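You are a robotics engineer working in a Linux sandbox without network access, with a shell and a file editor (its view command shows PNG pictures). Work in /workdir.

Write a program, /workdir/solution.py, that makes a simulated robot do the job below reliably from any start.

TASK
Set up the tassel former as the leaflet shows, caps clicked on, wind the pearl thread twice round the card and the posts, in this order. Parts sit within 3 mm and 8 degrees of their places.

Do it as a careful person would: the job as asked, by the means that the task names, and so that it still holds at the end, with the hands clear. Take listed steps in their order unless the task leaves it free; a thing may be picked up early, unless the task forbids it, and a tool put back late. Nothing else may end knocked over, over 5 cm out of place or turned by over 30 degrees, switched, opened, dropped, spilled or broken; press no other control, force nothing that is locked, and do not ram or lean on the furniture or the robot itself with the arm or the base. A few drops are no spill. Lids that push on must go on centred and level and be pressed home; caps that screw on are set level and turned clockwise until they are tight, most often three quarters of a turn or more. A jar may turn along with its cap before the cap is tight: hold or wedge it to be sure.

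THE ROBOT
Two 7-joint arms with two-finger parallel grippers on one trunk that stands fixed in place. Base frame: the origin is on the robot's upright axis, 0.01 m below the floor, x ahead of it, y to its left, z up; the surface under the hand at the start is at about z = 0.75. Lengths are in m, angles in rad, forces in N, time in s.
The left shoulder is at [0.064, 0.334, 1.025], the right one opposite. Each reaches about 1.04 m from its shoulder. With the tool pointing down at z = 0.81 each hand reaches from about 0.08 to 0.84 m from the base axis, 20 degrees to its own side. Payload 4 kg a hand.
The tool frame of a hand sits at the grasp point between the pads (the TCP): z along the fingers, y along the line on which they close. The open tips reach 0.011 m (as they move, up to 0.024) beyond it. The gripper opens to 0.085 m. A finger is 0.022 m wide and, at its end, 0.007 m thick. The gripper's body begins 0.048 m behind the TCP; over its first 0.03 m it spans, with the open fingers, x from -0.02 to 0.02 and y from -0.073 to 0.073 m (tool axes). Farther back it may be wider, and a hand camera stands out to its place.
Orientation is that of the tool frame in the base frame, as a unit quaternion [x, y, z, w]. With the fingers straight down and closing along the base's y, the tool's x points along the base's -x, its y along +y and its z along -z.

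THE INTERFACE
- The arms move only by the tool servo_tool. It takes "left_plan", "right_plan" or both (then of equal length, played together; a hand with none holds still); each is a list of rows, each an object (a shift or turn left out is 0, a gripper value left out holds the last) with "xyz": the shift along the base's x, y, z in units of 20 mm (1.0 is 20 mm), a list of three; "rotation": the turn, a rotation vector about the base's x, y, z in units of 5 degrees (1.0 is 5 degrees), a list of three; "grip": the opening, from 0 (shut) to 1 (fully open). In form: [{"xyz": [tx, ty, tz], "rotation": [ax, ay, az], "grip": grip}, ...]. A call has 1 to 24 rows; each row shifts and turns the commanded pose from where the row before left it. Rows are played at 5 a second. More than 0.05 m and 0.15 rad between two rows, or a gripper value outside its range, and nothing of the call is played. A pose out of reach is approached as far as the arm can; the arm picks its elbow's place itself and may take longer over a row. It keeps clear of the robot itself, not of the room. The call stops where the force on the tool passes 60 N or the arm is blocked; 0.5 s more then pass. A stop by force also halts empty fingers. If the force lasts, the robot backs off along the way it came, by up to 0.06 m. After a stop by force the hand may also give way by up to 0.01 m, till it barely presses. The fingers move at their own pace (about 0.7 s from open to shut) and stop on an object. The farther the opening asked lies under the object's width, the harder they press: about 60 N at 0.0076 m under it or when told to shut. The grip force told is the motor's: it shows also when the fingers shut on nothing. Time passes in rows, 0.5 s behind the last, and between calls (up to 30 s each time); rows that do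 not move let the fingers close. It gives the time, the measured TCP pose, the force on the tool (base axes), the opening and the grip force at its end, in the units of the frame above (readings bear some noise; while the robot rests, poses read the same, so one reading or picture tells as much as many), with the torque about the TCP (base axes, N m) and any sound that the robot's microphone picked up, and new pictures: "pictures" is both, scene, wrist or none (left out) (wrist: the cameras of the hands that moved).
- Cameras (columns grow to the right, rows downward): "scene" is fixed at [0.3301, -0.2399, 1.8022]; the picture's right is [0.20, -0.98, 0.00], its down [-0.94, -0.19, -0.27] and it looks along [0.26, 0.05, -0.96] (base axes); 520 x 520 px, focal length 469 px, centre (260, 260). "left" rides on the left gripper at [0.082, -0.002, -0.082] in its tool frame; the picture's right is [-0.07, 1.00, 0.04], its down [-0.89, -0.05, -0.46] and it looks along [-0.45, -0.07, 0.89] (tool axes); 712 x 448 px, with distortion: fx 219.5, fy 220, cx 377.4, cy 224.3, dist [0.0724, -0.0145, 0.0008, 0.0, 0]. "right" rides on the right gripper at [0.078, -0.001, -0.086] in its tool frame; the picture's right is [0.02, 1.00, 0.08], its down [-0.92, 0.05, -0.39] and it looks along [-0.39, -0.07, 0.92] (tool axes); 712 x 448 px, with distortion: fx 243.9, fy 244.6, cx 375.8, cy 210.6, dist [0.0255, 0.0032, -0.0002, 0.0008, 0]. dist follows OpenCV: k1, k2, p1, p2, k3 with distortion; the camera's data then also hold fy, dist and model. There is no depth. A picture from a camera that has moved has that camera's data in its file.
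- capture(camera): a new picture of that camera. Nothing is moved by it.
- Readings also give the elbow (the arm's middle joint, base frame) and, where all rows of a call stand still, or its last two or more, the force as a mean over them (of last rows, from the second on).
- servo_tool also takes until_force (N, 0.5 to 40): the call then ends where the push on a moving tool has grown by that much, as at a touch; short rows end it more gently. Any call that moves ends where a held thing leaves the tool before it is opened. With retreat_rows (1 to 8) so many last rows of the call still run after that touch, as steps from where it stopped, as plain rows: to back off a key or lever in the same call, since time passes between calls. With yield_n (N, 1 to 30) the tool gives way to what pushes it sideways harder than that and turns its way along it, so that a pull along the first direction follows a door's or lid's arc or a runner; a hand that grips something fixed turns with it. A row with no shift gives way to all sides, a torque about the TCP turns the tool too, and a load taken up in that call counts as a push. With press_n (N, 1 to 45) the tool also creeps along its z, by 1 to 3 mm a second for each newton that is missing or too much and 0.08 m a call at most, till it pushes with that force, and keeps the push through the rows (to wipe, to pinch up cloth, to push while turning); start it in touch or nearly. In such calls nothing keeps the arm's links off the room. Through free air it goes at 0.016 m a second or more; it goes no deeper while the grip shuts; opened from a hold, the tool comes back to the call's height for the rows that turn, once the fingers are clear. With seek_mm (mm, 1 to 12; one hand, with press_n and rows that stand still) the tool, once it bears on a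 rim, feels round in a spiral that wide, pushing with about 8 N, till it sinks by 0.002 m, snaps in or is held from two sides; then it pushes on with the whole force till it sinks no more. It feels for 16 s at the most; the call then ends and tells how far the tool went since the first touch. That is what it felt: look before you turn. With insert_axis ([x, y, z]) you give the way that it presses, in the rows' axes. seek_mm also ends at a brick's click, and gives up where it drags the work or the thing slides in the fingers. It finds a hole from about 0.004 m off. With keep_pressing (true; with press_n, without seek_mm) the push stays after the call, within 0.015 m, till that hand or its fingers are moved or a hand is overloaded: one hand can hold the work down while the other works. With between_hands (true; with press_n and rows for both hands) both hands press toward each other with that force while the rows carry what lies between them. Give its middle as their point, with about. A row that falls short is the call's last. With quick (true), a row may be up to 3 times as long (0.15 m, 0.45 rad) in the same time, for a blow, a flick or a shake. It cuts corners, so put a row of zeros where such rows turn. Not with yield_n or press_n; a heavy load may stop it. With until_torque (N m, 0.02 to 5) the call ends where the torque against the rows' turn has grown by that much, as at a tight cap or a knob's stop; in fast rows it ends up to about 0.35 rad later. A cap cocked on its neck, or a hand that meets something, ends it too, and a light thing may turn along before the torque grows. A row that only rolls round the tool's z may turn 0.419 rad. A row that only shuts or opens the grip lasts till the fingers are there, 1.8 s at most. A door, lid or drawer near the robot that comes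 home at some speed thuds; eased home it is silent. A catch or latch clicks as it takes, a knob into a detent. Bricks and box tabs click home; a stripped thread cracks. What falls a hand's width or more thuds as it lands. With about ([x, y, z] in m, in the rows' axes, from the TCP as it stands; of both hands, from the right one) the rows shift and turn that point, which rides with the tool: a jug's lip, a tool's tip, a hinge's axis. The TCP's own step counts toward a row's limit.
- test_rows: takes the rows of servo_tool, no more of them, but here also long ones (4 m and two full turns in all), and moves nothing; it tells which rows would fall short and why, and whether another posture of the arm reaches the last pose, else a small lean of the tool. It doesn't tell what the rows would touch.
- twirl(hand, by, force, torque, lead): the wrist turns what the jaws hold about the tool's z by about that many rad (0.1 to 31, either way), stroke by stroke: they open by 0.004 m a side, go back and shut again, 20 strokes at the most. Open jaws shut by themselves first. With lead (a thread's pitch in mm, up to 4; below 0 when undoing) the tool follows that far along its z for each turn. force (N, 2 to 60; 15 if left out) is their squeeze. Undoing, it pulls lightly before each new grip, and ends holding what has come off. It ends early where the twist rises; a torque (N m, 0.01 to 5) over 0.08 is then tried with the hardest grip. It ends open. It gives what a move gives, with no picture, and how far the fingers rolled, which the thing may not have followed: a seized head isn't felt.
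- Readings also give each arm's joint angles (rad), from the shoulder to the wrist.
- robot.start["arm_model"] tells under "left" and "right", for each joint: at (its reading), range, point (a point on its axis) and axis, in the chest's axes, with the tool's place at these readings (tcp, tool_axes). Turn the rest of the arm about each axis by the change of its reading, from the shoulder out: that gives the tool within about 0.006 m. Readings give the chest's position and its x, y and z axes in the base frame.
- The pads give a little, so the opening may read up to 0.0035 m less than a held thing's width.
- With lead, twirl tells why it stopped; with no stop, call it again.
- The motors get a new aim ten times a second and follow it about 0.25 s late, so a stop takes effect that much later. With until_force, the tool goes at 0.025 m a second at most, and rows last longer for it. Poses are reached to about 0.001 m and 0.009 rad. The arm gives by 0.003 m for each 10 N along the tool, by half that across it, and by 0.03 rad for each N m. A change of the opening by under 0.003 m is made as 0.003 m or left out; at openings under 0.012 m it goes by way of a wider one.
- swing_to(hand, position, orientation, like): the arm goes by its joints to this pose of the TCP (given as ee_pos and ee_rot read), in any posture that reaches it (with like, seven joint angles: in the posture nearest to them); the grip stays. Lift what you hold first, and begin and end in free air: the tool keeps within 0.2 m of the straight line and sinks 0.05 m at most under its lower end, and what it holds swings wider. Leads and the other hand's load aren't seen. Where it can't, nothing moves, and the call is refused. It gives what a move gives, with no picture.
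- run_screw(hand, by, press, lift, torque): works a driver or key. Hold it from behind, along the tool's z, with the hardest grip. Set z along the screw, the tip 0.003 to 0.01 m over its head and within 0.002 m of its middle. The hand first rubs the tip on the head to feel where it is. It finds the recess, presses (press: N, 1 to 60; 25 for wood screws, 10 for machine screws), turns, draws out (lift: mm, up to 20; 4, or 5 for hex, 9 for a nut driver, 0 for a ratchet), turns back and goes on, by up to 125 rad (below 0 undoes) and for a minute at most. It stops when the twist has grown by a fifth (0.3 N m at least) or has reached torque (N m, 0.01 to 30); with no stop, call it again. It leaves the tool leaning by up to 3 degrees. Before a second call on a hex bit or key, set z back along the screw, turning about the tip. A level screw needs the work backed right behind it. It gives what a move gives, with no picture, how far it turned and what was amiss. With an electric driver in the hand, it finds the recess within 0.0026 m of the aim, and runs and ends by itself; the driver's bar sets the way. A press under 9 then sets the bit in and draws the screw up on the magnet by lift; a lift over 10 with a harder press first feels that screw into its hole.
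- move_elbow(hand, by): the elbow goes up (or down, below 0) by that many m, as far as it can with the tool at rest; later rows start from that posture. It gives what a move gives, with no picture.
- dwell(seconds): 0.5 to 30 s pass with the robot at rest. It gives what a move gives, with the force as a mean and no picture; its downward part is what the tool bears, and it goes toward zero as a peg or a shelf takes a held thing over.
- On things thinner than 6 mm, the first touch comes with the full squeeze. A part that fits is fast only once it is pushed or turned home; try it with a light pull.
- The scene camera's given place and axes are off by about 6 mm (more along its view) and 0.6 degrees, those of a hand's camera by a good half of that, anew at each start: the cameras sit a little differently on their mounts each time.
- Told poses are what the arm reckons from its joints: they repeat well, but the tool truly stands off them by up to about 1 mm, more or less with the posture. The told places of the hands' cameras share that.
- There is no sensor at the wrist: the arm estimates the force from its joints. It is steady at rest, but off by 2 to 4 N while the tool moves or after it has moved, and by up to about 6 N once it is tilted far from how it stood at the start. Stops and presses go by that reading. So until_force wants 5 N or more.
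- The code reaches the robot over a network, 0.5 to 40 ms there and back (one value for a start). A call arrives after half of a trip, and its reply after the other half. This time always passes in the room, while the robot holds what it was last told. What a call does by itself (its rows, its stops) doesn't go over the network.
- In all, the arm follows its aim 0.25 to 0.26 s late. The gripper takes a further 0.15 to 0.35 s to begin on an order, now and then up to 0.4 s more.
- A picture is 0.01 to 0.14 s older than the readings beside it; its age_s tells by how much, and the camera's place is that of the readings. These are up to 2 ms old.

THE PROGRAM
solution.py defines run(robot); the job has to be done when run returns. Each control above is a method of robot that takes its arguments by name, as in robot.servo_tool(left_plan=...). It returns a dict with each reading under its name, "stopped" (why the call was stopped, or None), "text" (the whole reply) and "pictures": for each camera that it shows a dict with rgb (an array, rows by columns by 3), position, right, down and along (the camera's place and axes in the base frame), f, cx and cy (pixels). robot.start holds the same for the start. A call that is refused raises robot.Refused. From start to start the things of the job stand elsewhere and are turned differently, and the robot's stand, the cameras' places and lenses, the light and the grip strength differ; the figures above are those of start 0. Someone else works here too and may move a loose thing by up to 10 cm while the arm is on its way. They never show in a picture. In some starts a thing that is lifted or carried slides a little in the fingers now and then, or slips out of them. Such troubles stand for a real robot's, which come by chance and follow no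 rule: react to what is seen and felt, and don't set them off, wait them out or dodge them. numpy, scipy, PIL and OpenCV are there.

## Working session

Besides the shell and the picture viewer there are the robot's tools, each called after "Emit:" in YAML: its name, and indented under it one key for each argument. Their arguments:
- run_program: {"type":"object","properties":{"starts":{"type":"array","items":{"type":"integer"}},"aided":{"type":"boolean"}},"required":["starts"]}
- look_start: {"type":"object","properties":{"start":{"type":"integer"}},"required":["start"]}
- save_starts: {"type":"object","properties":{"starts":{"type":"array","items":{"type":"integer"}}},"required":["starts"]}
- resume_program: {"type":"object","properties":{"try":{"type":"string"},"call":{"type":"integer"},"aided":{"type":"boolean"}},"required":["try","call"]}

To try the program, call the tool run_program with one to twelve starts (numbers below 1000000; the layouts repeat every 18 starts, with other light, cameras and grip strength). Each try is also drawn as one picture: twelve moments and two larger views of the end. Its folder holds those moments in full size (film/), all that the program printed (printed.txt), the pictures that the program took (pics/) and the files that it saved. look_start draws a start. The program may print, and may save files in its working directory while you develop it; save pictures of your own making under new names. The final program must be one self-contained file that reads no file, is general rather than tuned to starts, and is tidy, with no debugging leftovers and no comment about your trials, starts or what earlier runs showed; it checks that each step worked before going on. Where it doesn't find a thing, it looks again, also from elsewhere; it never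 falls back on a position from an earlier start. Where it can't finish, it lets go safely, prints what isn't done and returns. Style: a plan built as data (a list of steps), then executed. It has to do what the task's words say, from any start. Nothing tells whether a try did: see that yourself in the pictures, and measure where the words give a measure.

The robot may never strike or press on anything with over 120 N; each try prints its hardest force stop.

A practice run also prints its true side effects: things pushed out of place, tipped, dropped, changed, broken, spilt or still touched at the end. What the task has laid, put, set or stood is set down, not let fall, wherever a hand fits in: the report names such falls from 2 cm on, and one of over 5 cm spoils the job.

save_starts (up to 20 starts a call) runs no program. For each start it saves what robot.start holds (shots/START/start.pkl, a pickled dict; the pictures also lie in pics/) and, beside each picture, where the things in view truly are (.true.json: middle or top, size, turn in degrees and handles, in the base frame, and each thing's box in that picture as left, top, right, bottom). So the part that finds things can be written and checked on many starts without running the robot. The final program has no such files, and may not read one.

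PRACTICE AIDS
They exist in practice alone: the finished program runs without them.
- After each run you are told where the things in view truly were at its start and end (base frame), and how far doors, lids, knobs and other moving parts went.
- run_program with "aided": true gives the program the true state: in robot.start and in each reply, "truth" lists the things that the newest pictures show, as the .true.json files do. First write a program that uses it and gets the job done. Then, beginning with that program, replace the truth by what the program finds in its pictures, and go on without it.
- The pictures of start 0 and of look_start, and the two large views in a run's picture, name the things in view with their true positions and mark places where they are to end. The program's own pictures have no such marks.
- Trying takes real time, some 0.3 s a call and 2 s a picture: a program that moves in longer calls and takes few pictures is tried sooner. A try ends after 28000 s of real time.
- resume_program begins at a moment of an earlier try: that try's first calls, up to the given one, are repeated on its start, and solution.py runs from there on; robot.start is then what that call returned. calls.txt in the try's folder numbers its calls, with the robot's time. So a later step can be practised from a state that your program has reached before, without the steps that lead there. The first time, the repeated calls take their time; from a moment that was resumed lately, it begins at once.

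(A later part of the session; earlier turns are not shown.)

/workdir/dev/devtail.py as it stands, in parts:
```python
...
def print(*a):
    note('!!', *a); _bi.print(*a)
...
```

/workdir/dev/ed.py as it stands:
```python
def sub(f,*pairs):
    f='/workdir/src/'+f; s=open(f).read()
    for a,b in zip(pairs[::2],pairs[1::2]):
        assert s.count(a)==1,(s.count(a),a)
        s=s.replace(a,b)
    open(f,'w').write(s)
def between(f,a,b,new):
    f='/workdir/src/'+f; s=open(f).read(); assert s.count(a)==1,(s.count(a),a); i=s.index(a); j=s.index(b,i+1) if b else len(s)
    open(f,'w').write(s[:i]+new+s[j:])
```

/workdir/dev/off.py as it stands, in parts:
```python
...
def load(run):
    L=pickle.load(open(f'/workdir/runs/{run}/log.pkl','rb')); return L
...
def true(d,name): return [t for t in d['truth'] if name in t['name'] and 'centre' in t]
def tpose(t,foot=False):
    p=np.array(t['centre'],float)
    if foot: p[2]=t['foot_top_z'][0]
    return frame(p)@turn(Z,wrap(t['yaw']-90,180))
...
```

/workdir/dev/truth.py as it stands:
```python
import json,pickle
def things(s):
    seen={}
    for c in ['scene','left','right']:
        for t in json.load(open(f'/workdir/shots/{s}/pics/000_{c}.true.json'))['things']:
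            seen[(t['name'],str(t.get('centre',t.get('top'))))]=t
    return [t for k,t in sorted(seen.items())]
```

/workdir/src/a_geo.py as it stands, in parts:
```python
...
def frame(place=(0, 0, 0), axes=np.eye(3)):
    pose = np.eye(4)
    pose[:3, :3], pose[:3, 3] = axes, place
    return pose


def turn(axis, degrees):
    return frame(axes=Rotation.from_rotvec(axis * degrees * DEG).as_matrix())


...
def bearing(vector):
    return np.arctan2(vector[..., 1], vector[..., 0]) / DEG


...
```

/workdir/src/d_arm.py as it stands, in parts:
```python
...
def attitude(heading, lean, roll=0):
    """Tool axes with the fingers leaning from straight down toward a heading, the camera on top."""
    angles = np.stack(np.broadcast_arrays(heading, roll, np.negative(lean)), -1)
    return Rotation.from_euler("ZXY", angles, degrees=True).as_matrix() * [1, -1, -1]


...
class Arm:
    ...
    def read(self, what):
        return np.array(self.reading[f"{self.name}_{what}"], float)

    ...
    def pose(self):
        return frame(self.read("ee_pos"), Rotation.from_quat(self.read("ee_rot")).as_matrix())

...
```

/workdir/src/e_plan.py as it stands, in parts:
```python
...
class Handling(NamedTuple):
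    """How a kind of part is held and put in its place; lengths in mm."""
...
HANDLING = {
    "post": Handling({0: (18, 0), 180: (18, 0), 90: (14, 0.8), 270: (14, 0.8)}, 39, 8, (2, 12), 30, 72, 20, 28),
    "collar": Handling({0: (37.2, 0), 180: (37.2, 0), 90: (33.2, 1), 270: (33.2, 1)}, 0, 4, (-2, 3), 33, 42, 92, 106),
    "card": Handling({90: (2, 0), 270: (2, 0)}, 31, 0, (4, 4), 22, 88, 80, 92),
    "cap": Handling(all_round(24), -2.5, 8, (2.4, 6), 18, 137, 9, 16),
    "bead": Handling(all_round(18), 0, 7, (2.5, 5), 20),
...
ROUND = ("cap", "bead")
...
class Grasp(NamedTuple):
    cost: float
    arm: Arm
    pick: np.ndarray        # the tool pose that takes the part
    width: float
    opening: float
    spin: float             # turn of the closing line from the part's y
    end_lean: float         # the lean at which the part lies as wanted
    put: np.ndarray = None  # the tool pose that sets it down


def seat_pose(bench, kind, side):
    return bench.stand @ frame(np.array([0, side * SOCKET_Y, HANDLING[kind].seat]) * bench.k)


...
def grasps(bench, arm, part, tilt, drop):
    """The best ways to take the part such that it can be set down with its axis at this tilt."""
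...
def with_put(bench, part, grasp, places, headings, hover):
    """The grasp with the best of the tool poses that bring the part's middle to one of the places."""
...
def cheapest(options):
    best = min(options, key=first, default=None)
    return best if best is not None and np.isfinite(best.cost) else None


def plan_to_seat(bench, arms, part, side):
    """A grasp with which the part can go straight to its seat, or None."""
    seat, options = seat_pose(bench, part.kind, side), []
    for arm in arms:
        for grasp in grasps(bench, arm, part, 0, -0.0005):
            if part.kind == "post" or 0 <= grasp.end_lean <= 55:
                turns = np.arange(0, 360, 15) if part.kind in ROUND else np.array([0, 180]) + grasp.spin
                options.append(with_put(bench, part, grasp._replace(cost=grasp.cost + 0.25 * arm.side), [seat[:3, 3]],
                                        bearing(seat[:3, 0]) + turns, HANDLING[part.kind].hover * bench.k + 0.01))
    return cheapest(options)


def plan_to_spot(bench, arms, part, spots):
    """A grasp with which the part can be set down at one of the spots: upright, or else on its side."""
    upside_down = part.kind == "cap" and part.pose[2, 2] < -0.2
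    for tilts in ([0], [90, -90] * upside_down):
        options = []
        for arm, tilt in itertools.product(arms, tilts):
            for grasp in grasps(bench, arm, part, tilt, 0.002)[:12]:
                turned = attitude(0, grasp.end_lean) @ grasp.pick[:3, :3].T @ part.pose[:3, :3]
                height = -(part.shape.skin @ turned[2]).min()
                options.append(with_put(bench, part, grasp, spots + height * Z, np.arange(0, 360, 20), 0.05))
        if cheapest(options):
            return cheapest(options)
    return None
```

```bash
cd /workdir && cat src/f_job.py
```

```text
# ---------------------------------------------------------------- the job

# Where the board may be looked for from: the camera's place, heading and lean.
OUTLOOKS = [((0.55, -0.17, 1.15), 0, 26), ((0.5, -0.42, 1.15), 0, 30), ((0.55, 0.08, 1.13), 25, 32)]
# Views of the board, with the camera's place in the board's frame. The first has bare table behind the fingers.
TOUR = {
    "right": [((-0.15, -0.1, 0.29), 0, 38), ((-0.08, 0.14, 0.29), -15, 30), ((-0.03, 0.02, 0.29), 80, 25),
              ((-0.03, -0.28, 0.3), 65, 32), ((-0.06, -0.17, 0.3), 0, 34), ((0, -0.04, 0.28), 0, 28)],
    "left": [((-0.15, 0.17, 0.29), 0, 38), ((-0.03, 0.17, 0.29), -75, 42), ((-0.02, 0.3, 0.3), -10, 36),
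             ((-0.02, 0.48, 0.33), 0, 36)],
}
# Sideways tries, in mm, when a part meets the rim of its guide.
FEELERS = [(0, 0), (0, 1.1), (0, -1.1), (1.3, 0), (-1.3, 0), (1.1, 1.3), (-1.1, -1.3), (1.1, -1.3), (-1.1, 1.3)]


class Job:
    def __init__(self, robot):
        reading = dict(robot.start)
        self.arms = self.right, self.left = Arm(robot, reading, "right"), Arm(robot, reading, "left")
        self.right.other, self.left.other = self.left, self.right
        self.bench = self.lost_at = None

    # ------------------------------------------------------------ moving

    @staticmethod
    def rest_pose(arm):
        return frame([0.47, arm.side * 0.4 - 0.06, 0.99], attitude(0, 22))

    def park(self, arm):
        if norm(arm.pose - self.rest_pose(arm)) > 0.05:
            self.travel(arm, self.rest_pose(arm), FULLY_OPEN)

    def travel(self, arm, goal, gap=None, step=0.035):
        """Go up, across and down to the goal, as low as the things in the way allow."""
        arm.mind_elbow()
        start, carried = arm.pose, arm.boxes() + arm.boxes(gap)
        if arm.part:
            carried += arm.part.shape.placed(arm.hold)
        obstacles = self.bench.obstacles(arm.part) + arm.other.placed()
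        far = norm(goal[:2, 3] - start[:2, 3]) > 0.15 and not arm.part
        routes = []
        for level in self.bench.table + np.arange(0.18 if far else 0.05, 0.33, 0.01):
            up, over = (raised(pose, max(level - pose[2, 3], 0)) for pose in (start, goal))
            way = np.array([up] + arm.between(up, over, 0.012))
            room = min(clearance(way, carried, obstacles).min(),
                       clearance(way, carried, self.bench.ground()).min() - 0.012)
            if np.isfinite(arm.strain(over[None])[0]) and norm(
                    carry(way, [-WRIST_TO_TCP * Z]) - arm.shoulder, axis=-1).max() < 0.731:
                routes.append((room, up, over))
                if room > 0.015:
                    break
        room, up, over = max(routes, key=first, default=(0, None, None))
        if room < 0.003:
            raise Trouble(f"there is no free way for the {arm.name} hand")
        arm.move([(up, 0.02), (up, 1), (over, step), (over, 1), (goal, 0.02)], gap)

    def look_from(self, arm, choices):
        """A picture from the first of the choices (camera's place, heading, lean) that is free, or None."""
        poses = np.array([arm.aimed(*choice) for choice in choices])
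        room = clearance(poses, arm.boxes(FULLY_OPEN),
                         self.bench.obstacles() + self.bench.ground() + arm.other.placed())
        fine = np.isfinite(arm.strain(poses)) & (room > 0.025)
        if not fine.any():
            return None
        self.travel(arm, poses[fine.argmax()], FULLY_OPEN)
        return arm.look()

    def look_round(self, place, height, directions):
        """Pictures of a place from above it, each from a slope (ahead, left) as the nearer arm sees it."""
        arm = self.left if place[1] > 0.06 else self.right
        self.park(arm.other)
        straight, views = bearing(place - arm.shoulder), []
        for ahead, left in directions:
            choices = [(place + (height + more) * carry(turn(Z, straight + swerve), [ahead - back, left, 1]),
                        straight + swerve, 20 - np.arctan(ahead - back) / DEG)
                       for back in (0, 0.2, 0.4, 0.7) for more in (0, 0.03, 0.06, 0.1, 0.14)
                       for swerve in (0, -30 * arm.side, 30 * arm.side)]
            views.append(self.look_from(arm, choices))
        return [view for view in views if view]

    def watch(self, arm):
        """A picture of the stand from the side."""
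        stand, choices = self.bench.stand, []
        for (distance, height, lean), turned in itertools.product(
                ((0.25, 0.21, 84), (0.29, 0.24, 80), (0.27, 0.3, 66), (0.36, 0.33, 68)), (55, 65, 45, 75, 35)):
            heading = bearing(stand[:3, 0]) - arm.side * turned
            choices.append((stand[:3, 3] + carry(turn(Z, heading), [-distance, 0, height]), heading, lean))
        view = self.look_from(arm, choices)
        if view is None:
            raise Trouble("there is no place to watch the stand from")
        return view

    # ------------------------------------------------------------ looking

    def tour(self, arm, finger_views=None):
        views = []
        for eye, heading, lean in TOUR[arm.name]:
            view = self.look_from(arm, [(carry(self.bench.board, eye) - back * X, heading, lean + 150 * back)
                                        for back in (0, 0.03, 0.06, 0.1)])
            if view and finger_views == []:
                arm.grip(0.02)
                finger_views += [copy.copy(view), arm.look()]
            views += [view] if view else []
        return views

    def survey(self):
        """Find the board, the stand, the leaflet and the parts, and learn the cameras' errors."""
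        for arm in (self.left, self.right):
            arm.swing(self.rest_pose(arm))
        for eye, heading, lean in OUTLOOKS:
            self.right.go(self.right.aimed(eye, heading, lean), 0.04)
            outlook = self.right.look()
            bench = self.bench = Bench.discover(outlook)
            if bench:
                break
        else:
            raise Trouble("the board with the stand is not to be seen")
        fingers = []
        views = [outlook] + self.tour(self.right, fingers)
        bench.calibrate(views, fingers, known=False)
        bench.find_leaflet(views)
        note("stand", versus("stand", bench.stand), "scale", bench.scale, self.right.camera.mount[:3, 3] / MM)  #DEV
        for kind in ("post", "post", "card", "cap", "cap", "collar", "collar"):
            part = bench.search(views, kind, bench.board[:3, 3], 0.42, POSTURES[kind][:1])
            note("survey", kind, bench.last, part and versus(kind, part.pose))  #DEV
            bench.parts += [part] if part else []
        self.park(self.right)
        fingers = []
        views = self.tour(self.left, fingers)
        bench.calibrate(views, fingers, known=True)
        for kind in ("reel", "bead"):
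            part = bench.search(views, kind, carry(bench.board, [0.1, 0.42, 0]), 0.4, POSTURES[kind])
            note("survey", kind, bench.last, part and versus(kind, part.pose))  #DEV
            bench.parts += [part] if part else []
        self.park(self.left)

    def hunt(self, kind):
        """Look for a part that is not where it was: near where it went missing, then everywhere."""
        bench = self.bench

        def looks():
            if self.lost_at is not None:
                place, self.lost_at = np.r_[self.lost_at[:2], bench.table], None
                yield self.look_round(place, 0.31, [(-0.35, 0.35), (-0.35, -0.35), (0.05, 0)]), place, 0.25
            for arm in self.arms:
                self.park(arm.other)
                yield self.tour(arm), carry(bench.board, [0, 0.2 * arm.side + 0.1, 0]), 0.5

        for views, middle, reach in looks():
            part = bench.search(views, kind, middle, reach, POSTURES[kind])
            note("hunt", kind, bench.last, part and versus(kind, part.pose))  #DEV
            if part:
                bench.parts.append(part)
                return part
        raise Trouble(f"no loose {kind} is to be seen")

    def forget(self, part, place):
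        self.bench.parts.remove(part)
        self.lost_at = place

    def inspect(self, part):
        """Look closely at how a part lies now."""
        bench = self.bench
        directions = [(-0.4, 0.55), (-0.4, -0.55)] + [(0.45, 0)] * (part.kind == "cap")
        for _ in range(3):
            views = self.look_round(part.place, 0.17, directions)
            bench.parts.remove(part)
            bench.prepare(views, part.kind)
            postures = [posture for posture in POSTURES[part.kind]
                        if part.kind == "cap" or abs(abs(posture[0][2, 2]) - abs(part.pose[2, 2])) < 0.75]
            merit, pose = bench.fit(views, part.shape, part.place, postures or POSTURES[part.kind])
            note("inspect", part.kind, bench.last, versus(part.kind, pose))  #DEV
            if merit < SURE:
                other = bench.search(views, part.kind, part.place, 0.14, POSTURES[part.kind])
                note(" search", bench.last, other and versus(part.kind, other.pose))  #DEV
                if other:
                    merit, pose = max([(merit, pose), (other.merit, other.pose)], key=first)
            if merit < FOUND:
                self.lost_at = part.place
                raise Trouble(f"the {part.kind} is not where it was")
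            moved, part.pose = norm(pose[:3, 3] - part.place), pose
            bench.parts.append(part)
            if moved < 0.025:
                break
        return views

    def register(self, views):
        """Find the stand anew in the first picture, and bring the other pictures in line with it."""
        bench = self.bench
        mounted = [(part.shape, inv(bench.stand) @ part.pose) for part in bench.parts
                   if part.seat is not None and part.kind == "post"]
        others = [box for part in bench.parts if part.seat is None or part.kind != "post" for box in part.boxes]
        for view in views:
            view.expect("green", others)

        def state(x):
            return nudged(bench.stand, [*x[:3], 0, 0, x[3]]), nudged(bench.board, [*x[4:6], x[2], 0, 0, x[6]])

        def sightings(view, pose, stand, board):
            things = [(bench.shapes["stand"], stand), (bench.shapes["board"], board)]
            things += [(shape, stand @ local) for shape, local in mounted]
            return [(view, shape, inv(pose) @ where) for shape, where in things]

        main = views[0]
        stand, bench.board = state(settle(lambda x: sightings(main, main.pose, *state(x)),
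                                          [0.003, 0.003, 0.0001, 0.02, 0.003, 0.003, 0.01], (6, 4, 2.5, 1.5)))
        bench.put_stand(stand)
        for view in views[1:]:
            shift = settle(lambda x: sightings(view, nudged(view.pose, x), stand, bench.board),
                           spread(1, 1, 1, 0.15, 0.15, 0.15))
            view.told = nudged(view.pose, shift) @ inv(view.camera.mount)
            note(" register", versus("stand", stand), shift[:3] / MM, shift[3:] / DEG, support(views, bench.shapes["stand"], stand[None]))  #DEV

    def measure_hold(self, arm, views):
        """See how the held part sits in the fingers."""
        part = arm.part
        part.pose = arm.pose @ arm.hold
        self.register(views)
        self.bench.prepare(views, part.kind, part)
        axes = arm.pose[:3, :3]
        grip = arm.pose @ frame((tip_reach(arm.gap) - 0.008) * Z)
        slides = lattice(span(6, 2), [0], span(6, 3), [0], span(12, 2 if part.kind in ("post", "card") else 6), [0])
        if part.kind == "cap":
            slides = slides[slides[:, 4] == 0]
        poses = nudged(grip, slides * spread(1, 1, 1, 1, 1, 1), axes) @ inv(grip) @ part.pose
        doubt = spread(1.2, 0.3, 1.2, 0.3, 1.5, 0.3)
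        part.pose = refine(views, part.shape, climb(views, part.shape, poses, doubt, axes), doubt, axes)
        note(" held", (inv(arm.pose) @ part.pose - arm.hold)[:3, 3] / MM, Rotation.from_matrix((inv(arm.pose) @ part.pose @ inv(arm.hold))[:3, :3]).as_rotvec() / DEG, versus(part.kind, part.pose), [support([view], part.shape, part.pose[None])[0] for view in views])  #DEV
        show("held", views, part.shape, part.pose)  #DEV
        arm.hold = inv(arm.pose) @ part.pose

    # ------------------------------------------------------------ taking and setting down

    def pick(self, part, grasp, views):
        arm = grasp.arm
        self.park(arm.other)
        self.travel(arm, raised(grasp.pick, 0.04), grasp.opening)
        close = arm.look()
        self.bench.prepare([close], part.kind, part)
        hold = inv(grasp.pick) @ part.pose
        level = spread(0.7, 0.7, 0.01, 0.01, 0.01, 0.01 if part.kind in ROUND else 1)
        part.pose = refine([close] + views[-1:], part.shape, part.pose, level)
        note(" over", versus(part.kind, part.pose), support([close], part.shape, part.pose[None]))  #DEV
        show("over", views[-1:] + [close], part.shape, part.pose)  #DEV
        goal = part.pose @ inv(hold)
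        part.misses += 1
        if arm.go(goal, 0.005, until_force=7):
            if arm.pose[2, 3] - goal[2, 3] > 0.002:
                raise Trouble(f"the fingers met something on their way to the {part.kind}")
            arm.go(raised(arm.pose, 0.0007))
        arm.grip(grasp.width - 0.004 if part.kind in ROUND else 0)
        note(" gap", arm.gap / MM, grasp.width / MM, (arm.pose - goal)[:3, 3] / MM, versus(part.kind, part.pose))  #DEV
        if not max(0.4 * grasp.width, grasp.width - 0.003) < arm.gap < grasp.width + 0.0022:
            arm.grip(grasp.opening)
            raise Trouble(f"the fingers did not get the {part.kind} properly")
        part.misses -= 1
        arm.part, arm.width, arm.hold = part, grasp.width, inv(arm.pose) @ part.pose
        arm.hold[1, 3] = 0
        arm.go(raised(arm.pose, 0.03), 0.01)

    def release(self, arm, rise):
        part, arm.part = arm.part, None
        part.pose = arm.pose @ arm.hold
        arm.grip(max(arm.gap + 0.007, 0.012))
        arm.move([(raised(arm.pose, 0.02), 0.008), (raised(arm.pose, rise), 0.02)])

    def set_down(self, arm, put, step=0.03):
        self.travel(arm, raised(put, 0.03), step=step)
        arm.move([(raised(put, 0.006), 0.005), (raised(put, -0.004), 0.0015)], until_force=5)
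        self.release(arm, 0.06)

    # ------------------------------------------------------------ building

    def seat_goal(self, arm, side):
        """The tool pose at which the held part is in its seat."""
        part = arm.part
        seat, now = seat_pose(self.bench, part.kind, side), arm.pose @ arm.hold
        if part.kind in ROUND:
            level = Rotation.align_vectors(Z, now[:3, 2])[0].as_matrix()
            return frame(seat[:3, 3], level @ now[:3, :3]) @ inv(arm.hold)
        alike = [seat @ turn(axis, 180) for axis in (0 * Z, X, Y, Z)]
        return min(alike, key=lambda pose: norm(pose[:3, :3] - now[:3, :3])) @ inv(arm.hold)

    def line_up(self, arm, side):
        """Hold the part right over its seat, by what both cameras see; gives the tool pose at the seat."""
        hover = HANDLING[arm.part.kind].hover * self.bench.k
        for _ in range(4):
            self.measure_hold(arm, [arm.look(), arm.other.look()])
            goal = self.seat_goal(arm, side)
            skin = carry(arm.hold, arm.part.shape.skin)
            error = norm(carry(raised(goal, hover), skin) - carry(arm.pose, skin), axis=1).max()
            arm.go(raised(goal, hover), 0.005)
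            if error < 0.003:
                break
        return goal

    def lower(self, arm, goal, feelers):
        """Lower the held part along its guide, feeling for the way in. Tells whether it got there."""
        handling, k = HANDLING[arm.part.kind], self.bench.k
        entry = handling.entry * k
        for shift in feelers:
            aim = frame(self.bench.stand[:3, :2] @ shift * MM) @ goal
            if any(shift):
                arm.go(raised(aim, entry + 0.004), 0.003)
            legs = [(entry - 0.006, 0.002), (0.004, 0.005), (-0.004, 0.002)]
            for force in (6, 10, 15):
                left = arm.pose[2, 3] - goal[2, 3]
                arm.move([(raised(aim, height), step) for height, step in legs if height < left], until_force=force)
                left = arm.pose[2, 3] - goal[2, 3]
                note(" lower", shift, force, "left", left / MM, (arm.pose - aim)[:2, 3] / MM, arm.read("ft_force"), versus(arm.part.kind, arm.pose @ arm.hold))  #DEV
                if left < 0.004:
                    return True
                if left > entry - 0.005:
                    break
            arm.go(raised(arm.pose, max(entry + 0.004 - left, 0.003)), 0.005)
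        return False

    def click(self, arm):
        """Press the held cap down on its pin. Tells whether it clicked."""
        arm.grip(0)
        before = arm.pose
        reply = arm.call("servo_tool", **{f"{arm.name}_plan": [{}] * 8}, press_n=45, insert_axis=[0, 0, -1])
        note(" click", reply.get("heard"), (arm.pose - before)[:3, 3] / MM, arm.read("ft_force"), reply["stopped"], versus("stand", self.bench.stand))  #DEV
        return "snap" in str(reply.get("heard"))

    def insert(self, arm, side):
        part = arm.part
        hover = HANDLING[part.kind].hover * self.bench.k
        self.travel(arm, raised(self.seat_goal(arm, side), hover), step=0.03)
        self.watch(arm.other)
        for feelers in (FEELERS[:1], FEELERS[:5], FEELERS):
            if self.lower(arm, self.line_up(arm, side), feelers):
                break
            arm.go(raised(self.seat_goal(arm, side), hover), 0.005)
        else:
            raise Trouble(f"the {part.kind} does not go into its place")
        if part.kind == "cap":
            self.click(arm)
        self.release(arm, max(self.bench.stand[2, 3] + 0.185 - arm.pose[2, 3], 0.03))
        part.pose, part.seat = seat_pose(self.bench, part.kind, side), side
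        views = [arm.look(), arm.other.look()]
        self.register(views)
        self.bench.prepare(views, part.kind, part)
        pose = refine(views, part.shape, part.pose, spread(1, 1, 1, 2, 2, 2))
        note(" SEATED", part.kind, versus(part.kind, part.pose), (pose - part.pose)[:3, 3] / MM, [support([view], part.shape, pose[None])[0] for view in views])  #DEV
        show("seated", views, part.shape, pose)  #DEV

    def mount(self, kind, side):
        """Bring a part of this kind to its seat, by way of a free spot if it lies awkwardly."""
        bench = self.bench
        for _ in range(6):
            loose = [part for part in bench.parts if part.kind == kind and part.seat is None] or [self.hunt(kind)]
            plans = [plan_to_seat(bench, self.arms, part, side) for part in loose]
            part = loose[np.argmin([plan.cost if plan else 99 + part.misses for plan, part in zip(plans, loose)])]
            views = self.inspect(part)
            direct = plan_to_seat(bench, self.arms, part, side)
            grasp = direct or plan_to_spot(bench, self.arms, part, bench.free_spots(part))
            if grasp is None:
                part.misses += 1
                raise Trouble(f"the fingers cannot get at the {kind}")
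            note(" plan", bool(direct), grasp.arm.name, grasp.cost, grasp.arm.angles(grasp.pick), grasp.arm.angles(grasp.put), grasp.opening / MM, carry(inv(grasp.pick), part.place) / MM)  #DEV
            self.pick(part, grasp, views)
            if direct:
                return self.insert(grasp.arm, side)
            self.set_down(grasp.arm, grasp.put)
        raise Trouble(f"the {kind} does not come to lie as needed")

    def let_go(self):
        """After a trouble: set down what is still held, and get both hands up."""
        for arm in self.arms:
            if arm.part and not arm.holding:
                self.forget(arm.part, arm.pose[:3, 3])
                arm.part = None
                arm.grip(0.02)
            elif arm.part:
                self.release(arm, 0.03)
            if arm.pose[2, 3] < self.bench.table + 0.1:
                arm.go(raised(arm.pose, 0.05))


# Each step: what it achieves, the method that does it, and its arguments.
PLAN = [
    ("find the things", Job.survey, ()),
    ("right post in its socket", Job.mount, ("post", -1)),
    ("left post in its socket", Job.mount, ("post", 1)),
    ("collar on the right post", Job.mount, ("collar", -1)),
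    ("collar on the left post", Job.mount, ("collar", 1)),
    ("card in the grooves", Job.mount, ("card", 0)),
    ("cap clicked on the right post", Job.mount, ("cap", -1)),
    ("cap clicked on the left post", Job.mount, ("cap", 1)),
]
TRIES = 3


def run(robot):
    job = Job(robot)
    for number, (aim, method, arguments) in enumerate(PLAN):
        note("==", aim)  #DEV
        for _ in range(TRIES):
            try:
                method(job, *arguments)
                break
            except Trouble as trouble:
                print(f"{aim}: {trouble}")
                job.let_go()
        else:
            print("Not done:", "; ".join(step[0] for step in PLAN[number:]))
            return
    print("Done.")
```

```bash
cd /workdir && cat dev/build.py dev/devtail.py dev/ed.py dev/off.py dev/t10.py
```

```text
import sys,glob
s=''.join(open(f).read() for f in sorted(glob.glob('/workdir/src/[a-z]_*.py')))
if 'final' in sys.argv: s=''.join(l for l in s.splitlines(True) if '#DEV' not in l)
else:
    s+=open('/workdir/dev/devtail.py').read()
    for f in sys.argv[1:]: s+=open(f).read()
compile(s,'solution','exec'); open('/workdir/solution.py','w').write(s)


# ---- development only ----
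import pickle as _pk, time as _time, traceback as _tb, builtins as _bi
_S = dict(n=0, truth={}, clock=0, f=None, rec=[], ims=[], t0=_time.time())
_NAMES = dict(post='grooved post', collar='post collar', card='laminate former card', cap='red post cap', bead='teal end bead', reel='reel holder', stand='winding stand', board='maroon winding board')
def _fmt(a):
    if isinstance(a, (float, np.floating)): return '%.2f' % a if abs(a) < 2 else '%.1f' % a
    if isinstance(a, (list, tuple, np.ndarray)): return '[' + ' '.join(map(_fmt, a)) + ']'
    return str(a)
def note(*a):
    if _S['f'] is None: _S['f'] = open('log.txt', 'w')
    _S['f'].write('#%d ' % _S['n'] + ' '.join(map(_fmt, a)) + '\n'); _S['f'].flush()
def print(*a):
    note('!!', *a); _bi.print(*a)
def versus(kind, pose):
    ts = _S['truth'].get(_NAMES[kind])
    if not ts: return '-'
    n, ts = ts
    p = pose[:3, 3] + (kind == 'post') * 0.0043 * pose[:3, 2]
    t = min(ts, key=lambda t: norm(p - t['centre'])); c = np.array(t['centre'])
    if kind in ('stand', 'reel'): c[2] = t['foot_top_z'][0]
    return '<%.1f %.1f %.1f y%.0f t%.0f/%d%s>' % (*(p - c) * 1000, wrap(bearing(pose[:3, 1]) - t['yaw'], 180) * (kind not in ('cap', 'bead', 'reel')), angle(pose[:3, 2], Z), t['tilt'], '' if n == _S['n'] else ' old')
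def show(tag, views, shape, pose, N=200):
    for v in views:
        im = (255 * (np.clip(v.rgb - BLACK, 0, 255) / 255.) ** 0.7).astype(np.uint8)
        c = carry(inv(v.pose), pose[:3, 3]); r = max(0.03, 1.25 * np.abs(shape.skin).max()) * v.camera.focal[0] / max(c[2], 0.02); k = N / 2 / r; o = v.camera.project(c)[0] - r
        im = cv2.warpAffine(im, np.array([[k, 0, -o[0] * k], [0, k, -o[1] * k]]), (N, N), flags=cv2.INTER_CUBIC)
        px, n, l = outline(v, shape, (inv(v.pose) @ pose)[None])
        for (a, b), w in zip((px[0] - o) * k, l[0]):
            if w > 0: cv2.line(im, tuple(((a * .75 + b * .25) * 16).astype(int)), tuple(((a * .25 + b * .75) * 16).astype(int)), (0, 255, 255), 1, cv2.LINE_AA, 4)
        cv2.putText(im, '%d %s' % (_S['n'], tag), (2, 12), 0, 0.42, (255, 255, 0)); _S['ims'].append((_S['n'], tag, im))
class _Rec:
    def __init__(s, robot):
        s.r = robot; s.Refused = robot.Refused; s.start = s.keep('start', {}, robot.start)
    def keep(s, name, kw, r):
        r = dict(r); d = {}
        for t in r.get('truth') or []:
            if 'centre' in t and 'tilt' in t: d.setdefault(t['name'], []).append(t)
        if r.get('pictures'): _S['truth'].update({k: (_S['n'], v) for k, v in d.items()})
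        q = dict(r); q['pictures'] = {c: {k: v for k, v in p.items() if k != 'rgb'} for c, p in (r.get('pictures') or {}).items()}
        _S['rec'].append((name, kw, q)); r.pop('truth', None); _S['clock'] = r.get('clock', _S['clock'])
        if r.get('heard') or (r.get('stopped') and 'until_force' not in kw): note('   heard/stop', r.get('heard'), str(r.get('stopped'))[:60])
        return r
    def __getattr__(s, name):
        def f(**kw):
            _S['n'] += 1
            return s.keep(name, kw, getattr(s.r, name)(**kw))
        return f
_run = run
def run(robot):
    try: _run(_Rec(robot))
    except Exception: print(_tb.format_exc()[-700:])
    finally:
        note('END clock', _S['clock'], 'cpu', _time.process_time(), 'wall', _time.time() - _S['t0'])
        _pk.dump(_S['rec'], open('rec.pkl', 'wb')); _pk.dump(_S['ims'], open('ims.pkl', 'wb'))
def sub(f,*pairs):
    f='/workdir/src/'+f; s=open(f).read()
    for a,b in zip(pairs[::2],pairs[1::2]):
        assert s.count(a)==1,(s.count(a),a)
        s=s.replace(a,b)
    open(f,'w').write(s)
def between(f,a,b,new):
    f='/workdir/src/'+f; s=open(f).read(); assert s.count(a)==1,(s.count(a),a); i=s.index(a); j=s.index(b,i+1) if b else len(s)
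    open(f,'w').write(s[:i]+new+s[j:])
# offline helpers
import sys,pickle,glob,time
SRC=sorted(glob.glob('/workdir/src/[a-z]_*.py'))
exec(compile(''.join(open(f).read() for f in SRC),'all','exec'))
np.set_printoptions(precision=2,suppress=True,linewidth=200)
def load(run):
    L=pickle.load(open(f'/workdir/runs/{run}/log.pkl','rb')); return L
def mkview(d,cams):
    c=cams.get(d['cam']) or cams.setdefault(d['cam'],Camera(d))
    if d['cam']=='scene': v=View(c,d)
    else:
        T=frame(d['p'],d['R']); v=View(c,d,[(T@p,h) for p,h in gripper_boxes(d['gap'],carry(inv(T),d['position']))],T,d['gap'])
    v.d=d; return v
def true(d,name): return [t for t in d['truth'] if name in t['name'] and 'centre' in t]
def tpose(t,foot=False):
    p=np.array(t['centre'],float)
    if foot: p[2]=t['foot_top_z'][0]
    return frame(p)@turn(Z,wrap(t['yaw']-90,180))
def draw(v,items,centre=None,hw=None,N=320,mask=False,gamma=0.7):
    im=(255*(np.clip(v.rgb-BLACK,0,255)/255.)**gamma).astype(np.uint8)
    if mask: im[cv2.resize(v.depth,im.shape[1::-1],interpolation=0)<8,2]=160
    if centre is None: k=1;o=np.zeros(2)
    else:
        c=carry(inv(v.pose),centre); r=hw*v.camera.focal[0]/max(c[2],0.02); k=N/2/r; o=v.camera.project(c)[0]-r
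        im=cv2.warpAffine(im,np.array([[k,0,-o[0]*k],[0,k,-o[1]*k]]),(N,N),flags=cv2.INTER_CUBIC)
    im=np.ascontiguousarray(im)
    for sh,T in items:
        px,n,l=outline(v,sh,(inv(v.pose)@T)[None])
        for (a,b),w in zip((px[0]-o)*k,l[0]):
            if w>0: cv2.line(im,tuple(((a*.8+b*.2)*16).astype(int)),tuple(((a*.2+b*.8)*16).astype(int)),(0,255,255),1,cv2.LINE_AA,4)
    return im
def sheet(ims,c,out='/workdir/v/a.png'):
    ims=list(ims)+[ims[0]*0]*(-len(ims)%c)
    cv2.imwrite(out,np.vstack([np.hstack(ims[i:i+c]) for i in range(0,len(ims),c)])[...,::-1])
def label(im,s): cv2.putText(im,s,(2,12),0,0.42,(255,255,0)); return im
RUNS=['008_start%d'%i for i in (0,1,4,5,6,7,8,68)]
def setup(run):
    """cameras calibrated from the true places"""
    L=load(run);cams={}
    V=[mkview(d,cams) for d in L if d['tag']=='calib']; d=V[4].d
    tb=true(d,'board')[0]; s=tb['size'][0]/0.48; S=tpose(true(d,'stand')[0],True); B=tpose(tb); B[2,3]=S[2,3]
    sh=make_shapes(s); PAD=pad_shape()
    F=[mkview(x,cams) for x in [d for d in L if d['tag']=='calib'][:1]+[d for d in L if d['tag']=='fingers'][2:]]
    for v in V: v.expect(None)
    for FF,re in (([],(8,6,4,3,2)),(F,(6,4,3,2,1.5))):
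        parts=lambda x:(nudged(cams['right'].mount,x[:6]),nudged(B,[x[6],x[7],x[8],0,0,x[9]]),nudged(S,[x[10],x[11],x[8],0,0,x[12]]))
        def layout(x):
            m,b,st=parts(x); k=np.diag([1+x[13]]*3+[1])
            return [(v,sh[n],inv(v.told@m)@T@k) for v in V for n,T in (('board',b),('stand',st))]+[(v,PAD,inv(v.told@m)@v.tool@np.diag([1,k,1,1])@frame([0,v.gap/2,tip_reach(v.gap)])) for v in FF for k in (1,-1)]
        x=settle(layout,[.004]*3+[.007]*3+[.01,.01,.01,.03,.01,.01,.03,.02],re)
        cams['right'].mount,B,S=parts(x)
    info=(cams['right'].mount[:3,3]*1000,(S-tpose(true(d,'stand')[0],True))[:3,3]*1000,round(x[13]*100,2))
    return L,cams,s,sh,B,S,info
def bench_of(run):
    L=load(run);cams={}
    sv=mkview([d for d in L if d['tag']=='survey'][1],cams)
    b=Bench.discover(sv)
    V=[sv]+[mkview(d,cams) for d in L if d['tag']=='calib']
    F=[mkview(x,cams) for x in [d for d in L if d['tag']=='calib'][:1]+[d for d in L if d['tag']=='fingers'][2:]]
    b.calibrate(V,F,False); b.lf=b.find_leaflet(V[:6])
    return L,cams,b,V
def err(part,tr):
    key=dict(post='grooved',card='lamin').get(part.kind,part.kind)
    ts=[t for t in tr if key in t['name'] and 'centre' in t]
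    if not ts: return 'no truth'
    t=min(ts,key=lambda t:norm(part.place-t['centre']))
    return f"{(part.place+(part.kind=="post")*.0043*part.pose[:3,2]-t["centre"])*1000} yaw {wrap(bearing(part.pose[:3,1])-t['yaw'],180):.1f} tilt {angle(part.pose[:3,2],Z):.0f}/{t['tilt']}"
# planner check on the true layouts
from off import *
from truth import things
class R: Refused=Exception
for s in range(18):
    st=pickle.load(open(f'/workdir/shots/{s}/start.pkl','rb')); d={'truth':things(s)+things(s+18)}
    arms=[Arm(R,st,'right'),Arm(R,st,'left')]
    S=tpose(true(d,'stand')[0],True); tb=true(d,'board')[0]; B=tpose(tb); B[2,3]=S[2,3]; b=Bench(B,S,tb['size'][0]/.48)
    t=true(d,'leaf')[0]; T=tpose(t,True)@frame([-0.0965,0,0])@turn(Y,-55); b.leaflet=leaflet_shape().placed(T)[:1]
    d={'truth':things(s)}
    for k,n in (('post','grooved'),('collar','collar'),('card','lamin'),('cap','cap')):
        for t in true(d,n): b.parts.append(Part(k,b.shapes[k],b.rested(b.shapes[k],(tpose(t)@turn(Y,t['tilt']*(k=='cap')))[None])[0] if k in('collar','cap') else tpose(t)@frame(-Z*.0043*(k=='post'))))
    out=[];t0=time.time()
    for _,_,a in PLAN[1:8]:
        k,side=a; loose=[p for p in b.parts if p.kind==k and p.seat is None]
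        if not loose: out.append('?'); continue
        pl=[plan_to_seat(b,arms,p,side) for p in loose]; i=np.argmin([g.cost if g else 99 for g in pl]); p,g=loose[i],pl[i]; tag=''
        if not g: g=plan_to_spot(b,arms,p,b.free_spots(p)); tag='STAGE'
        out.append(tag+('%s%.1f %d,%d>%d,%d'%(g.arm.name[0],g.cost,*g.arm.angles(g.pick)[:2].round(),*g.arm.angles(g.put)[:2].round()) if g else 'NONE'))
        p.pose,p.seat=seat_pose(b,k,side),side
    print(s,' | '.join(out),round(time.time()-t0))
```

```bash
cd /workdir/dev && python3 - <<'E'
s=open('t10.py').read()
s=s.replace("t=true(d,'leaf')[0]; T=tpose(t,True)@frame([-0.0965,0,0])@turn(Y,-55);","t=true(d,'leaf'); T=(tpose(t[0],True)@frame([-0.0965,0,0]) if t else B@frame([0.16,0,-0.01]))@turn(Y,-55);")
open('t10.py','w').write(s)
E
time python3 t10.py
```

```text
0 r0.0 -9,30>2,30 | r0.2 4,30>2,30 | r1.4 101,40>2,40 | r1.4 58,40>2,40 | r0.9 94,20>92,20 | r1.0 30,15>77,15 | r1.1 30,15>77,15 5
1 r0.2 -1,30>-15,30 | r0.3 -1,30>-15,30 | l1.5 -45,40>-15,40 | r2.1 129,35>-15,38 | r0.8 89,20>75,20 | r0.8 30,20>60,20 | r1.1 0,20>60,20 5
2 r0.2 -4,30>-11,30 | r0.3 -4,30>-11,30 | r1.1 22,40>-11,40 | r1.2 -6,40>-11,40 | r0.8 86,20>79,20 | r0.9 30,20>64,20 | r1.1 30,15>64,15 6
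3 r0.8 -5,30>4,30 | r0.2 2,30>4,30 | r1.5 82,40>4,40 | r1.5 113,40>4,40 | r0.9 92,20>94,20 | r1.0 30,20>79,20 | r1.6 90,30>79,30 6
4 r0.1 4,30>18,30 | r0.3 -13,30>18,30 | r1.0 12,40>18,40 | r1.4 98,40>18,40 | STAGEr0.5 94,20>40,20 | r1.1 15,25>33,25 | r1.2 0,20>63,20 6
5 r0.1 12,30>-17,30 | r0.3 -6,30>-17,30 | r1.3 23,40>-17,40 | r1.7 21,55>-17,39 | r0.8 83,25>73,25 | r0.9 30,20>58,20 | r1.2 0,30>58,30 5
6 r0.1 -16,30>-2,30 | r0.2 -1,30>-2,30 | r1.6 50,35>-2,41 | STAGEr0.6 23,35>40,32 | r0.8 89,20>88,20 | r1.0 45,20>73,20 | r1.1 75,20>73,20 4
7 r1.9 89,20>95,20 | r0.1 10,30>5,30 | r1.0 25,40>5,40 | r1.2 -8,40>5,40 | r0.9 89,20>95,20 | r1.1 30,15>80,15 | r1.2 0,15>80,15 6
8 r0.1 -1,30>4,30 | r0.2 2,30>4,30 | r1.2 -19,40>4,40 | l1.9 14,65>4,42 | r1.0 92,25>94,25 | r0.9 30,20>79,20 | r1.0 15,20>79,20 7
9 r0.1 2,30>12,30 | r0.2 2,30>12,30 | r1.2 -12,40>12,40 | r1.9 98,35>12,37 | r0.9 92,20>102,20 | r1.2 0,15>42,15 | r1.5 90,15>12,15 6
10 r0.2 -5,30>-17,30 | r0.3 -3,30>-17,30 | r1.1 1,40>-17,40 | r1.5 64,40>-17,40 | r0.9 87,25>73,25 | r0.8 30,20>58,20 | r1.0 30,20>58,20 5
11 r-0.0 5,30>13,30 | r0.2 -1,30>13,30 | r1.3 83,40>13,40 | l2.3 -21,35>-77,35 | STAGEr0.5 89,20>40,20 | r1.0 30,20>28,20 | r1.2 15,20>88,20 7
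12 r0.2 -6,30>-4,30 | r0.3 -6,30>-4,30 | r1.1 44,40>-4,40 | r1.3 75,40>-4,40 | r0.8 84,20>86,20 | r0.9 30,20>71,20 | r1.5 75,20>41,20 6
13 r0.1 3,30>9,30 | r0.2 2,30>9,30 | r1.4 -39,40>9,40 | r2.2 139,35>9,40 | r1.1 92,25>99,25 | r1.1 75,20>84,20 | r1.3 0,15>9,15 6Traceback (most recent call last):
  File "/workdir/dev/t10.py", line 18, in <module>
    if not g: g=plan_to_spot(b,arms,p,b.free_spots(p)); tag='STAGE'
                ~~~~~~~~~~~~^^^^^^^^^^^^^^^^^^^^^^^^^^
  File "all", line 1060, in plan_to_spot
TypeError: can't multiply sequence by non-int of type 'numpy.bool'

real	1m28.119s
user	1m27.712s
sys	0m0.443s
```

View /workdir/start0/pics/000_scene.png

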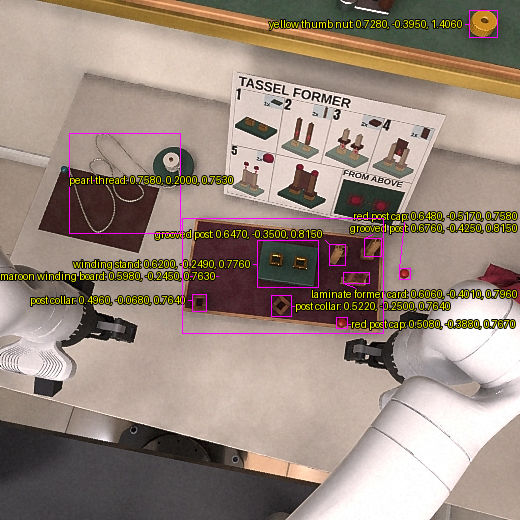

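```bash
cd /workdir/dev && python3 - <<'E'
from ed import *
sub('e_plan.py','upside_down = part.kind == "cap" and part.pose[2, 2] < -0.2','upside_down = bool(part.kind == "cap" and part.pose[2, 2] < -0.2)')
E
cat > t11.py <<'E'
from off import *
from truth import things
class R: Refused=Exception
for s in list(range(18))+[22,29]:
    st=pickle.load(open(f'/workdir/shots/{s}/start.pkl','rb')); d={'truth':things(s)}
    arms=[Arm(R,st,'right'),Arm(R,st,'left')]
    try: S=tpose(true(d,'stand')[0],True); k=true(d,'board')[0]['size'][0]/.48
    except: print(s,'?'); continue
    c=true(d,'lamin'); yaw=bearing(S[:3,0])
    p=S[:3,3]+Z*(88+31+88)*k*MM
    out=[]
    for a in arms:
        h=yaw-90*a.side
        out.append(np.array([norm(p-(WRIST_TO_TCP+0.02)*attitude(h,l)[:,2]-a.shoulder) for l in (10,20,30,40,50,60)])*100)
    if c:
        C=tpose(c[0]); out.append(np.array([norm(C[:3,3]+Z*.031-(WRIST_TO_TCP+0.02)*attitude(bearing(C[:3,0])-90,l)[:,2]-arms[1].shoulder) for l in (10,20,30,40,50,60)])*100)
    np.set_printoptions(precision=1)
    print(s,S[:3,3]*100,round(yaw),*out)
print(arms[0].shoulder)
E
python3 t11.py
```

```text
0 [ 62.  -24.9  75.9] 2 [61.2 60.8 60.5 60.4 60.5 60.7] [80.4 76.2 72.3 68.6 65.4 62.8] [87.4 82.7 78.4 74.5 71.3 69. ]
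1 [ 61.3 -17.7  75.9] -15 [60.5 57.9 55.4 53.3 51.5 50.2] [77.1 74.6 72.4 70.4 68.7 67.5] [81.7 77.5 73.6 70.2 67.4 65.6]
2 [ 62.5 -11.   74.3] -11 [62.3 59.6 57.  54.8 53.  51.7] [73.2 70.8 68.6 66.8 65.3 64.2] [79.3 75.5 72.1 69.2 67.  65.6]
3 [ 61.5 -11.9  74.3] 4 [62.6 61.2 60.  59.1 58.4 58.1] [72.1 68.3 64.8 61.6 58.8 56.7] [78.4 74.3 70.5 67.3 64.7 63.1]
4 [71.6 -7.9 75. ] 18 [75.  74.8 74.8 74.9 75.  75.3] [77.6 73.3 69.2 65.4 62.1 59.4] [85.1 81.2 77.7 74.6 72.2 70.6]
5 [ 67.9 -20.   75.5] -17 [66.3 63.8 61.5 59.5 57.8 56.5] [83.6 81.5 79.6 77.9 76.5 75.4] [87.2 83.5 80.2 77.4 75.2 73.8]
6 [ 68.7 -15.2  74.9] -2 [68.7 67.2 65.9 64.8 64.  63.5] [79.9 76.8 73.8 71.2 68.9 67.2] [84.8 80.9 77.3 74.3 71.9 70.3]
7 [66.9 -9.2 75.5] 5 [68.5 67.1 65.9 64.9 64.2 63.8] [75.1 71.7 68.4 65.4 62.8 60.9] [79.9 76.3 73.1 70.3 68.3 67. ]
8 [ 62.6 -15.9  75.6] 4 [64.1 63.1 62.2 61.5 61.  60.8] [75.8 71.9 68.2 64.7 61.7 59.3] [84.  79.8 75.9 72.5 69.7 67.8]
9 [ 62.  -24.5  74.4] 12 [62.5 62.9 63.4 64.  64.7 65.4] [79.4 74.6 69.9 65.6 61.7 58.6] [88.7 84.3 80.1 76.5 73.5 71.5]
10 [ 61.5 -12.7  75.9] -17 [62.  58.9 55.9 53.2 50.8 49.1] [74.7 72.8 71.  69.4 68.1 67.2] [80.9 77.  73.4 70.2 67.8 66.1]
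11 ?
12 [ 71.6 -18.7  74.7] -4 [70.1 68.8 67.5 66.6 65.8 65.4] [84.4 81.4 78.5 75.9 73.7 72.1] [88.7 85.3 82.2 79.6 77.6 76.3]
13 [ 67.7 -14.6  75.7] 9 [68.6 68.  67.6 67.3 67.1 67.2] [78.4 74.3 70.5 66.9 63.7 61.2] [87.7 83.7 79.9 76.7 74.1 72.3]
14 [ 66.8 -20.4  75.2] 0 [65.9 65.  64.2 63.7 63.3 63.2] [81.3 77.7 74.3 71.1 68.4 66.3] [87.6 83.8 80.3 77.3 74.9 73.4]
15 [ 69.1 -18.5  74.1] -21 [65.9 62.9 60.2 57.8 55.8 54.4] [83.5 81.9 80.5 79.4 78.5 77.9] [86.5 83.1 80.  77.4 75.4 74.2]
16 [ 63.1 -13.6  74.9] -4 [63.  61.1 59.4 57.9 56.8 56.1] [74.7 71.6 68.7 66.1 63.9 62.3] [82.3 78.2 74.4 71.1 68.5 66.8]
17 [ 67.  -14.8  74.5] 20 [68.8 69.3 69.9 70.5 71.2 72. ] [76.7 71.9 67.3 62.9 59.1 56. ] [85.4 81.1 77.2 73.9 71.2 69.3]
22 [71.6 -7.9 75. ] 18 [75.1 74.9 74.9 74.9 75.1 75.4] [77.6 73.3 69.2 65.4 62.  59.3] [85.  81.1 77.5 74.5 72.  70.4]
29 [ 70.8 -10.5  74.2] 13 [72.7 72.2 72.  71.9 71.9 72.2] [77.9 73.9 70.  66.5 63.4 61. ] [83.7 80.  76.7 74.  71.8 70.5]
[ 0.1 -0.3  1. ]
```

```bash
cd /workdir/dev && python3 - <<'E'
from ed import *
sub('e_plan.py','''Handling({90: (2, 0), 270: (2, 0)}, 31, 0, (4, 4), 22, 88, 80, 92)''','''Handling({90: (2, 0), 270: (2, 0)}, 36, 0, (11, 11), 22, 88, 80, 92)''',
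'''    put: np.ndarray = None  # the tool pose that sets it down
''','''    put: np.ndarray = None  # the tool pose that sets it down
    short: float = 0        # the last bit of the way, which it slides by itself where the fingers do not fit
''')
between('e_plan.py','def plan_to_seat','def plan_to_spot','''def plan_to_seat(bench, arms, part, side):
    """A grasp with which the part can go straight to its seat, or None."""
    seat, hover = seat_pose(bench, part.kind, side), HANDLING[part.kind].hover * bench.k
    choices = [grasp._replace(cost=grasp.cost + 0.25 * arm.side) for arm in arms
               for grasp in grasps(bench, arm, part, 0, -0.0005) if part.kind == "post" or 0 <= grasp.end_lean < 61]
    for short in (0, 0.005, 0.01, 0.015) if part.kind == "card" else (0,):
        options = []
        for grasp in choices:
            turns = np.arange(0, 360, 15) if part.kind in ROUND else np.array([0, 180]) + grasp.spin
            options.append(with_put(bench, part, grasp._replace(short=short), [seat[:3, 3] + short * Z],
                                    bearing(seat[:3, 0]) + turns, hover + 0.003 - short))
        if cheapest(options):
            return cheapest(options)
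    return None


''')
s=open('t10.py').read()
s=s.replace("for s in range(18):","for s in map(int,sys.argv[1:]):").replace("if g else 'NONE'))","+(' short %.3f'%g.short if g.short else '') if g else 'NONE'))")
open('t10.py','w').write(s)
E
time python3 t10.py 4 22 11 29 14 15 16 17 32 6
```

```text
4 r0.1 4,30>18,30 | r0.3 -13,30>18,30 | r1.0 12,40>18,40 | r1.4 98,40>18,40 | STAGEr0.5 94,20>40,20 | r1.1 15,25>33,25 | r1.2 0,15>63,15 6Traceback (most recent call last):
  File "/workdir/dev/t10.py", line 6, in <module>
    st=pickle.load(open(f'/workdir/shots/{s}/start.pkl','rb')); d={'truth':things(s)+things(s+18)}
                                                                                     ~~~~~~^^^^^^
  File "/workdir/dev/truth.py", line 5, in things
    for t in json.load(open(f'/workdir/shots/{s}/pics/000_{c}.true.json'))['things']:
                       ~~~~^^^^^^^^^^^^^^^^^^^^^^^^^^^^^^^^^^^^^^^^^^^^^^
FileNotFoundError: [Errno 2] No such file or directory: '/workdir/shots/40/pics/000_scene.true.json'

real	0m6.897s
user	0m6.985s
sys	0m0.088s
```

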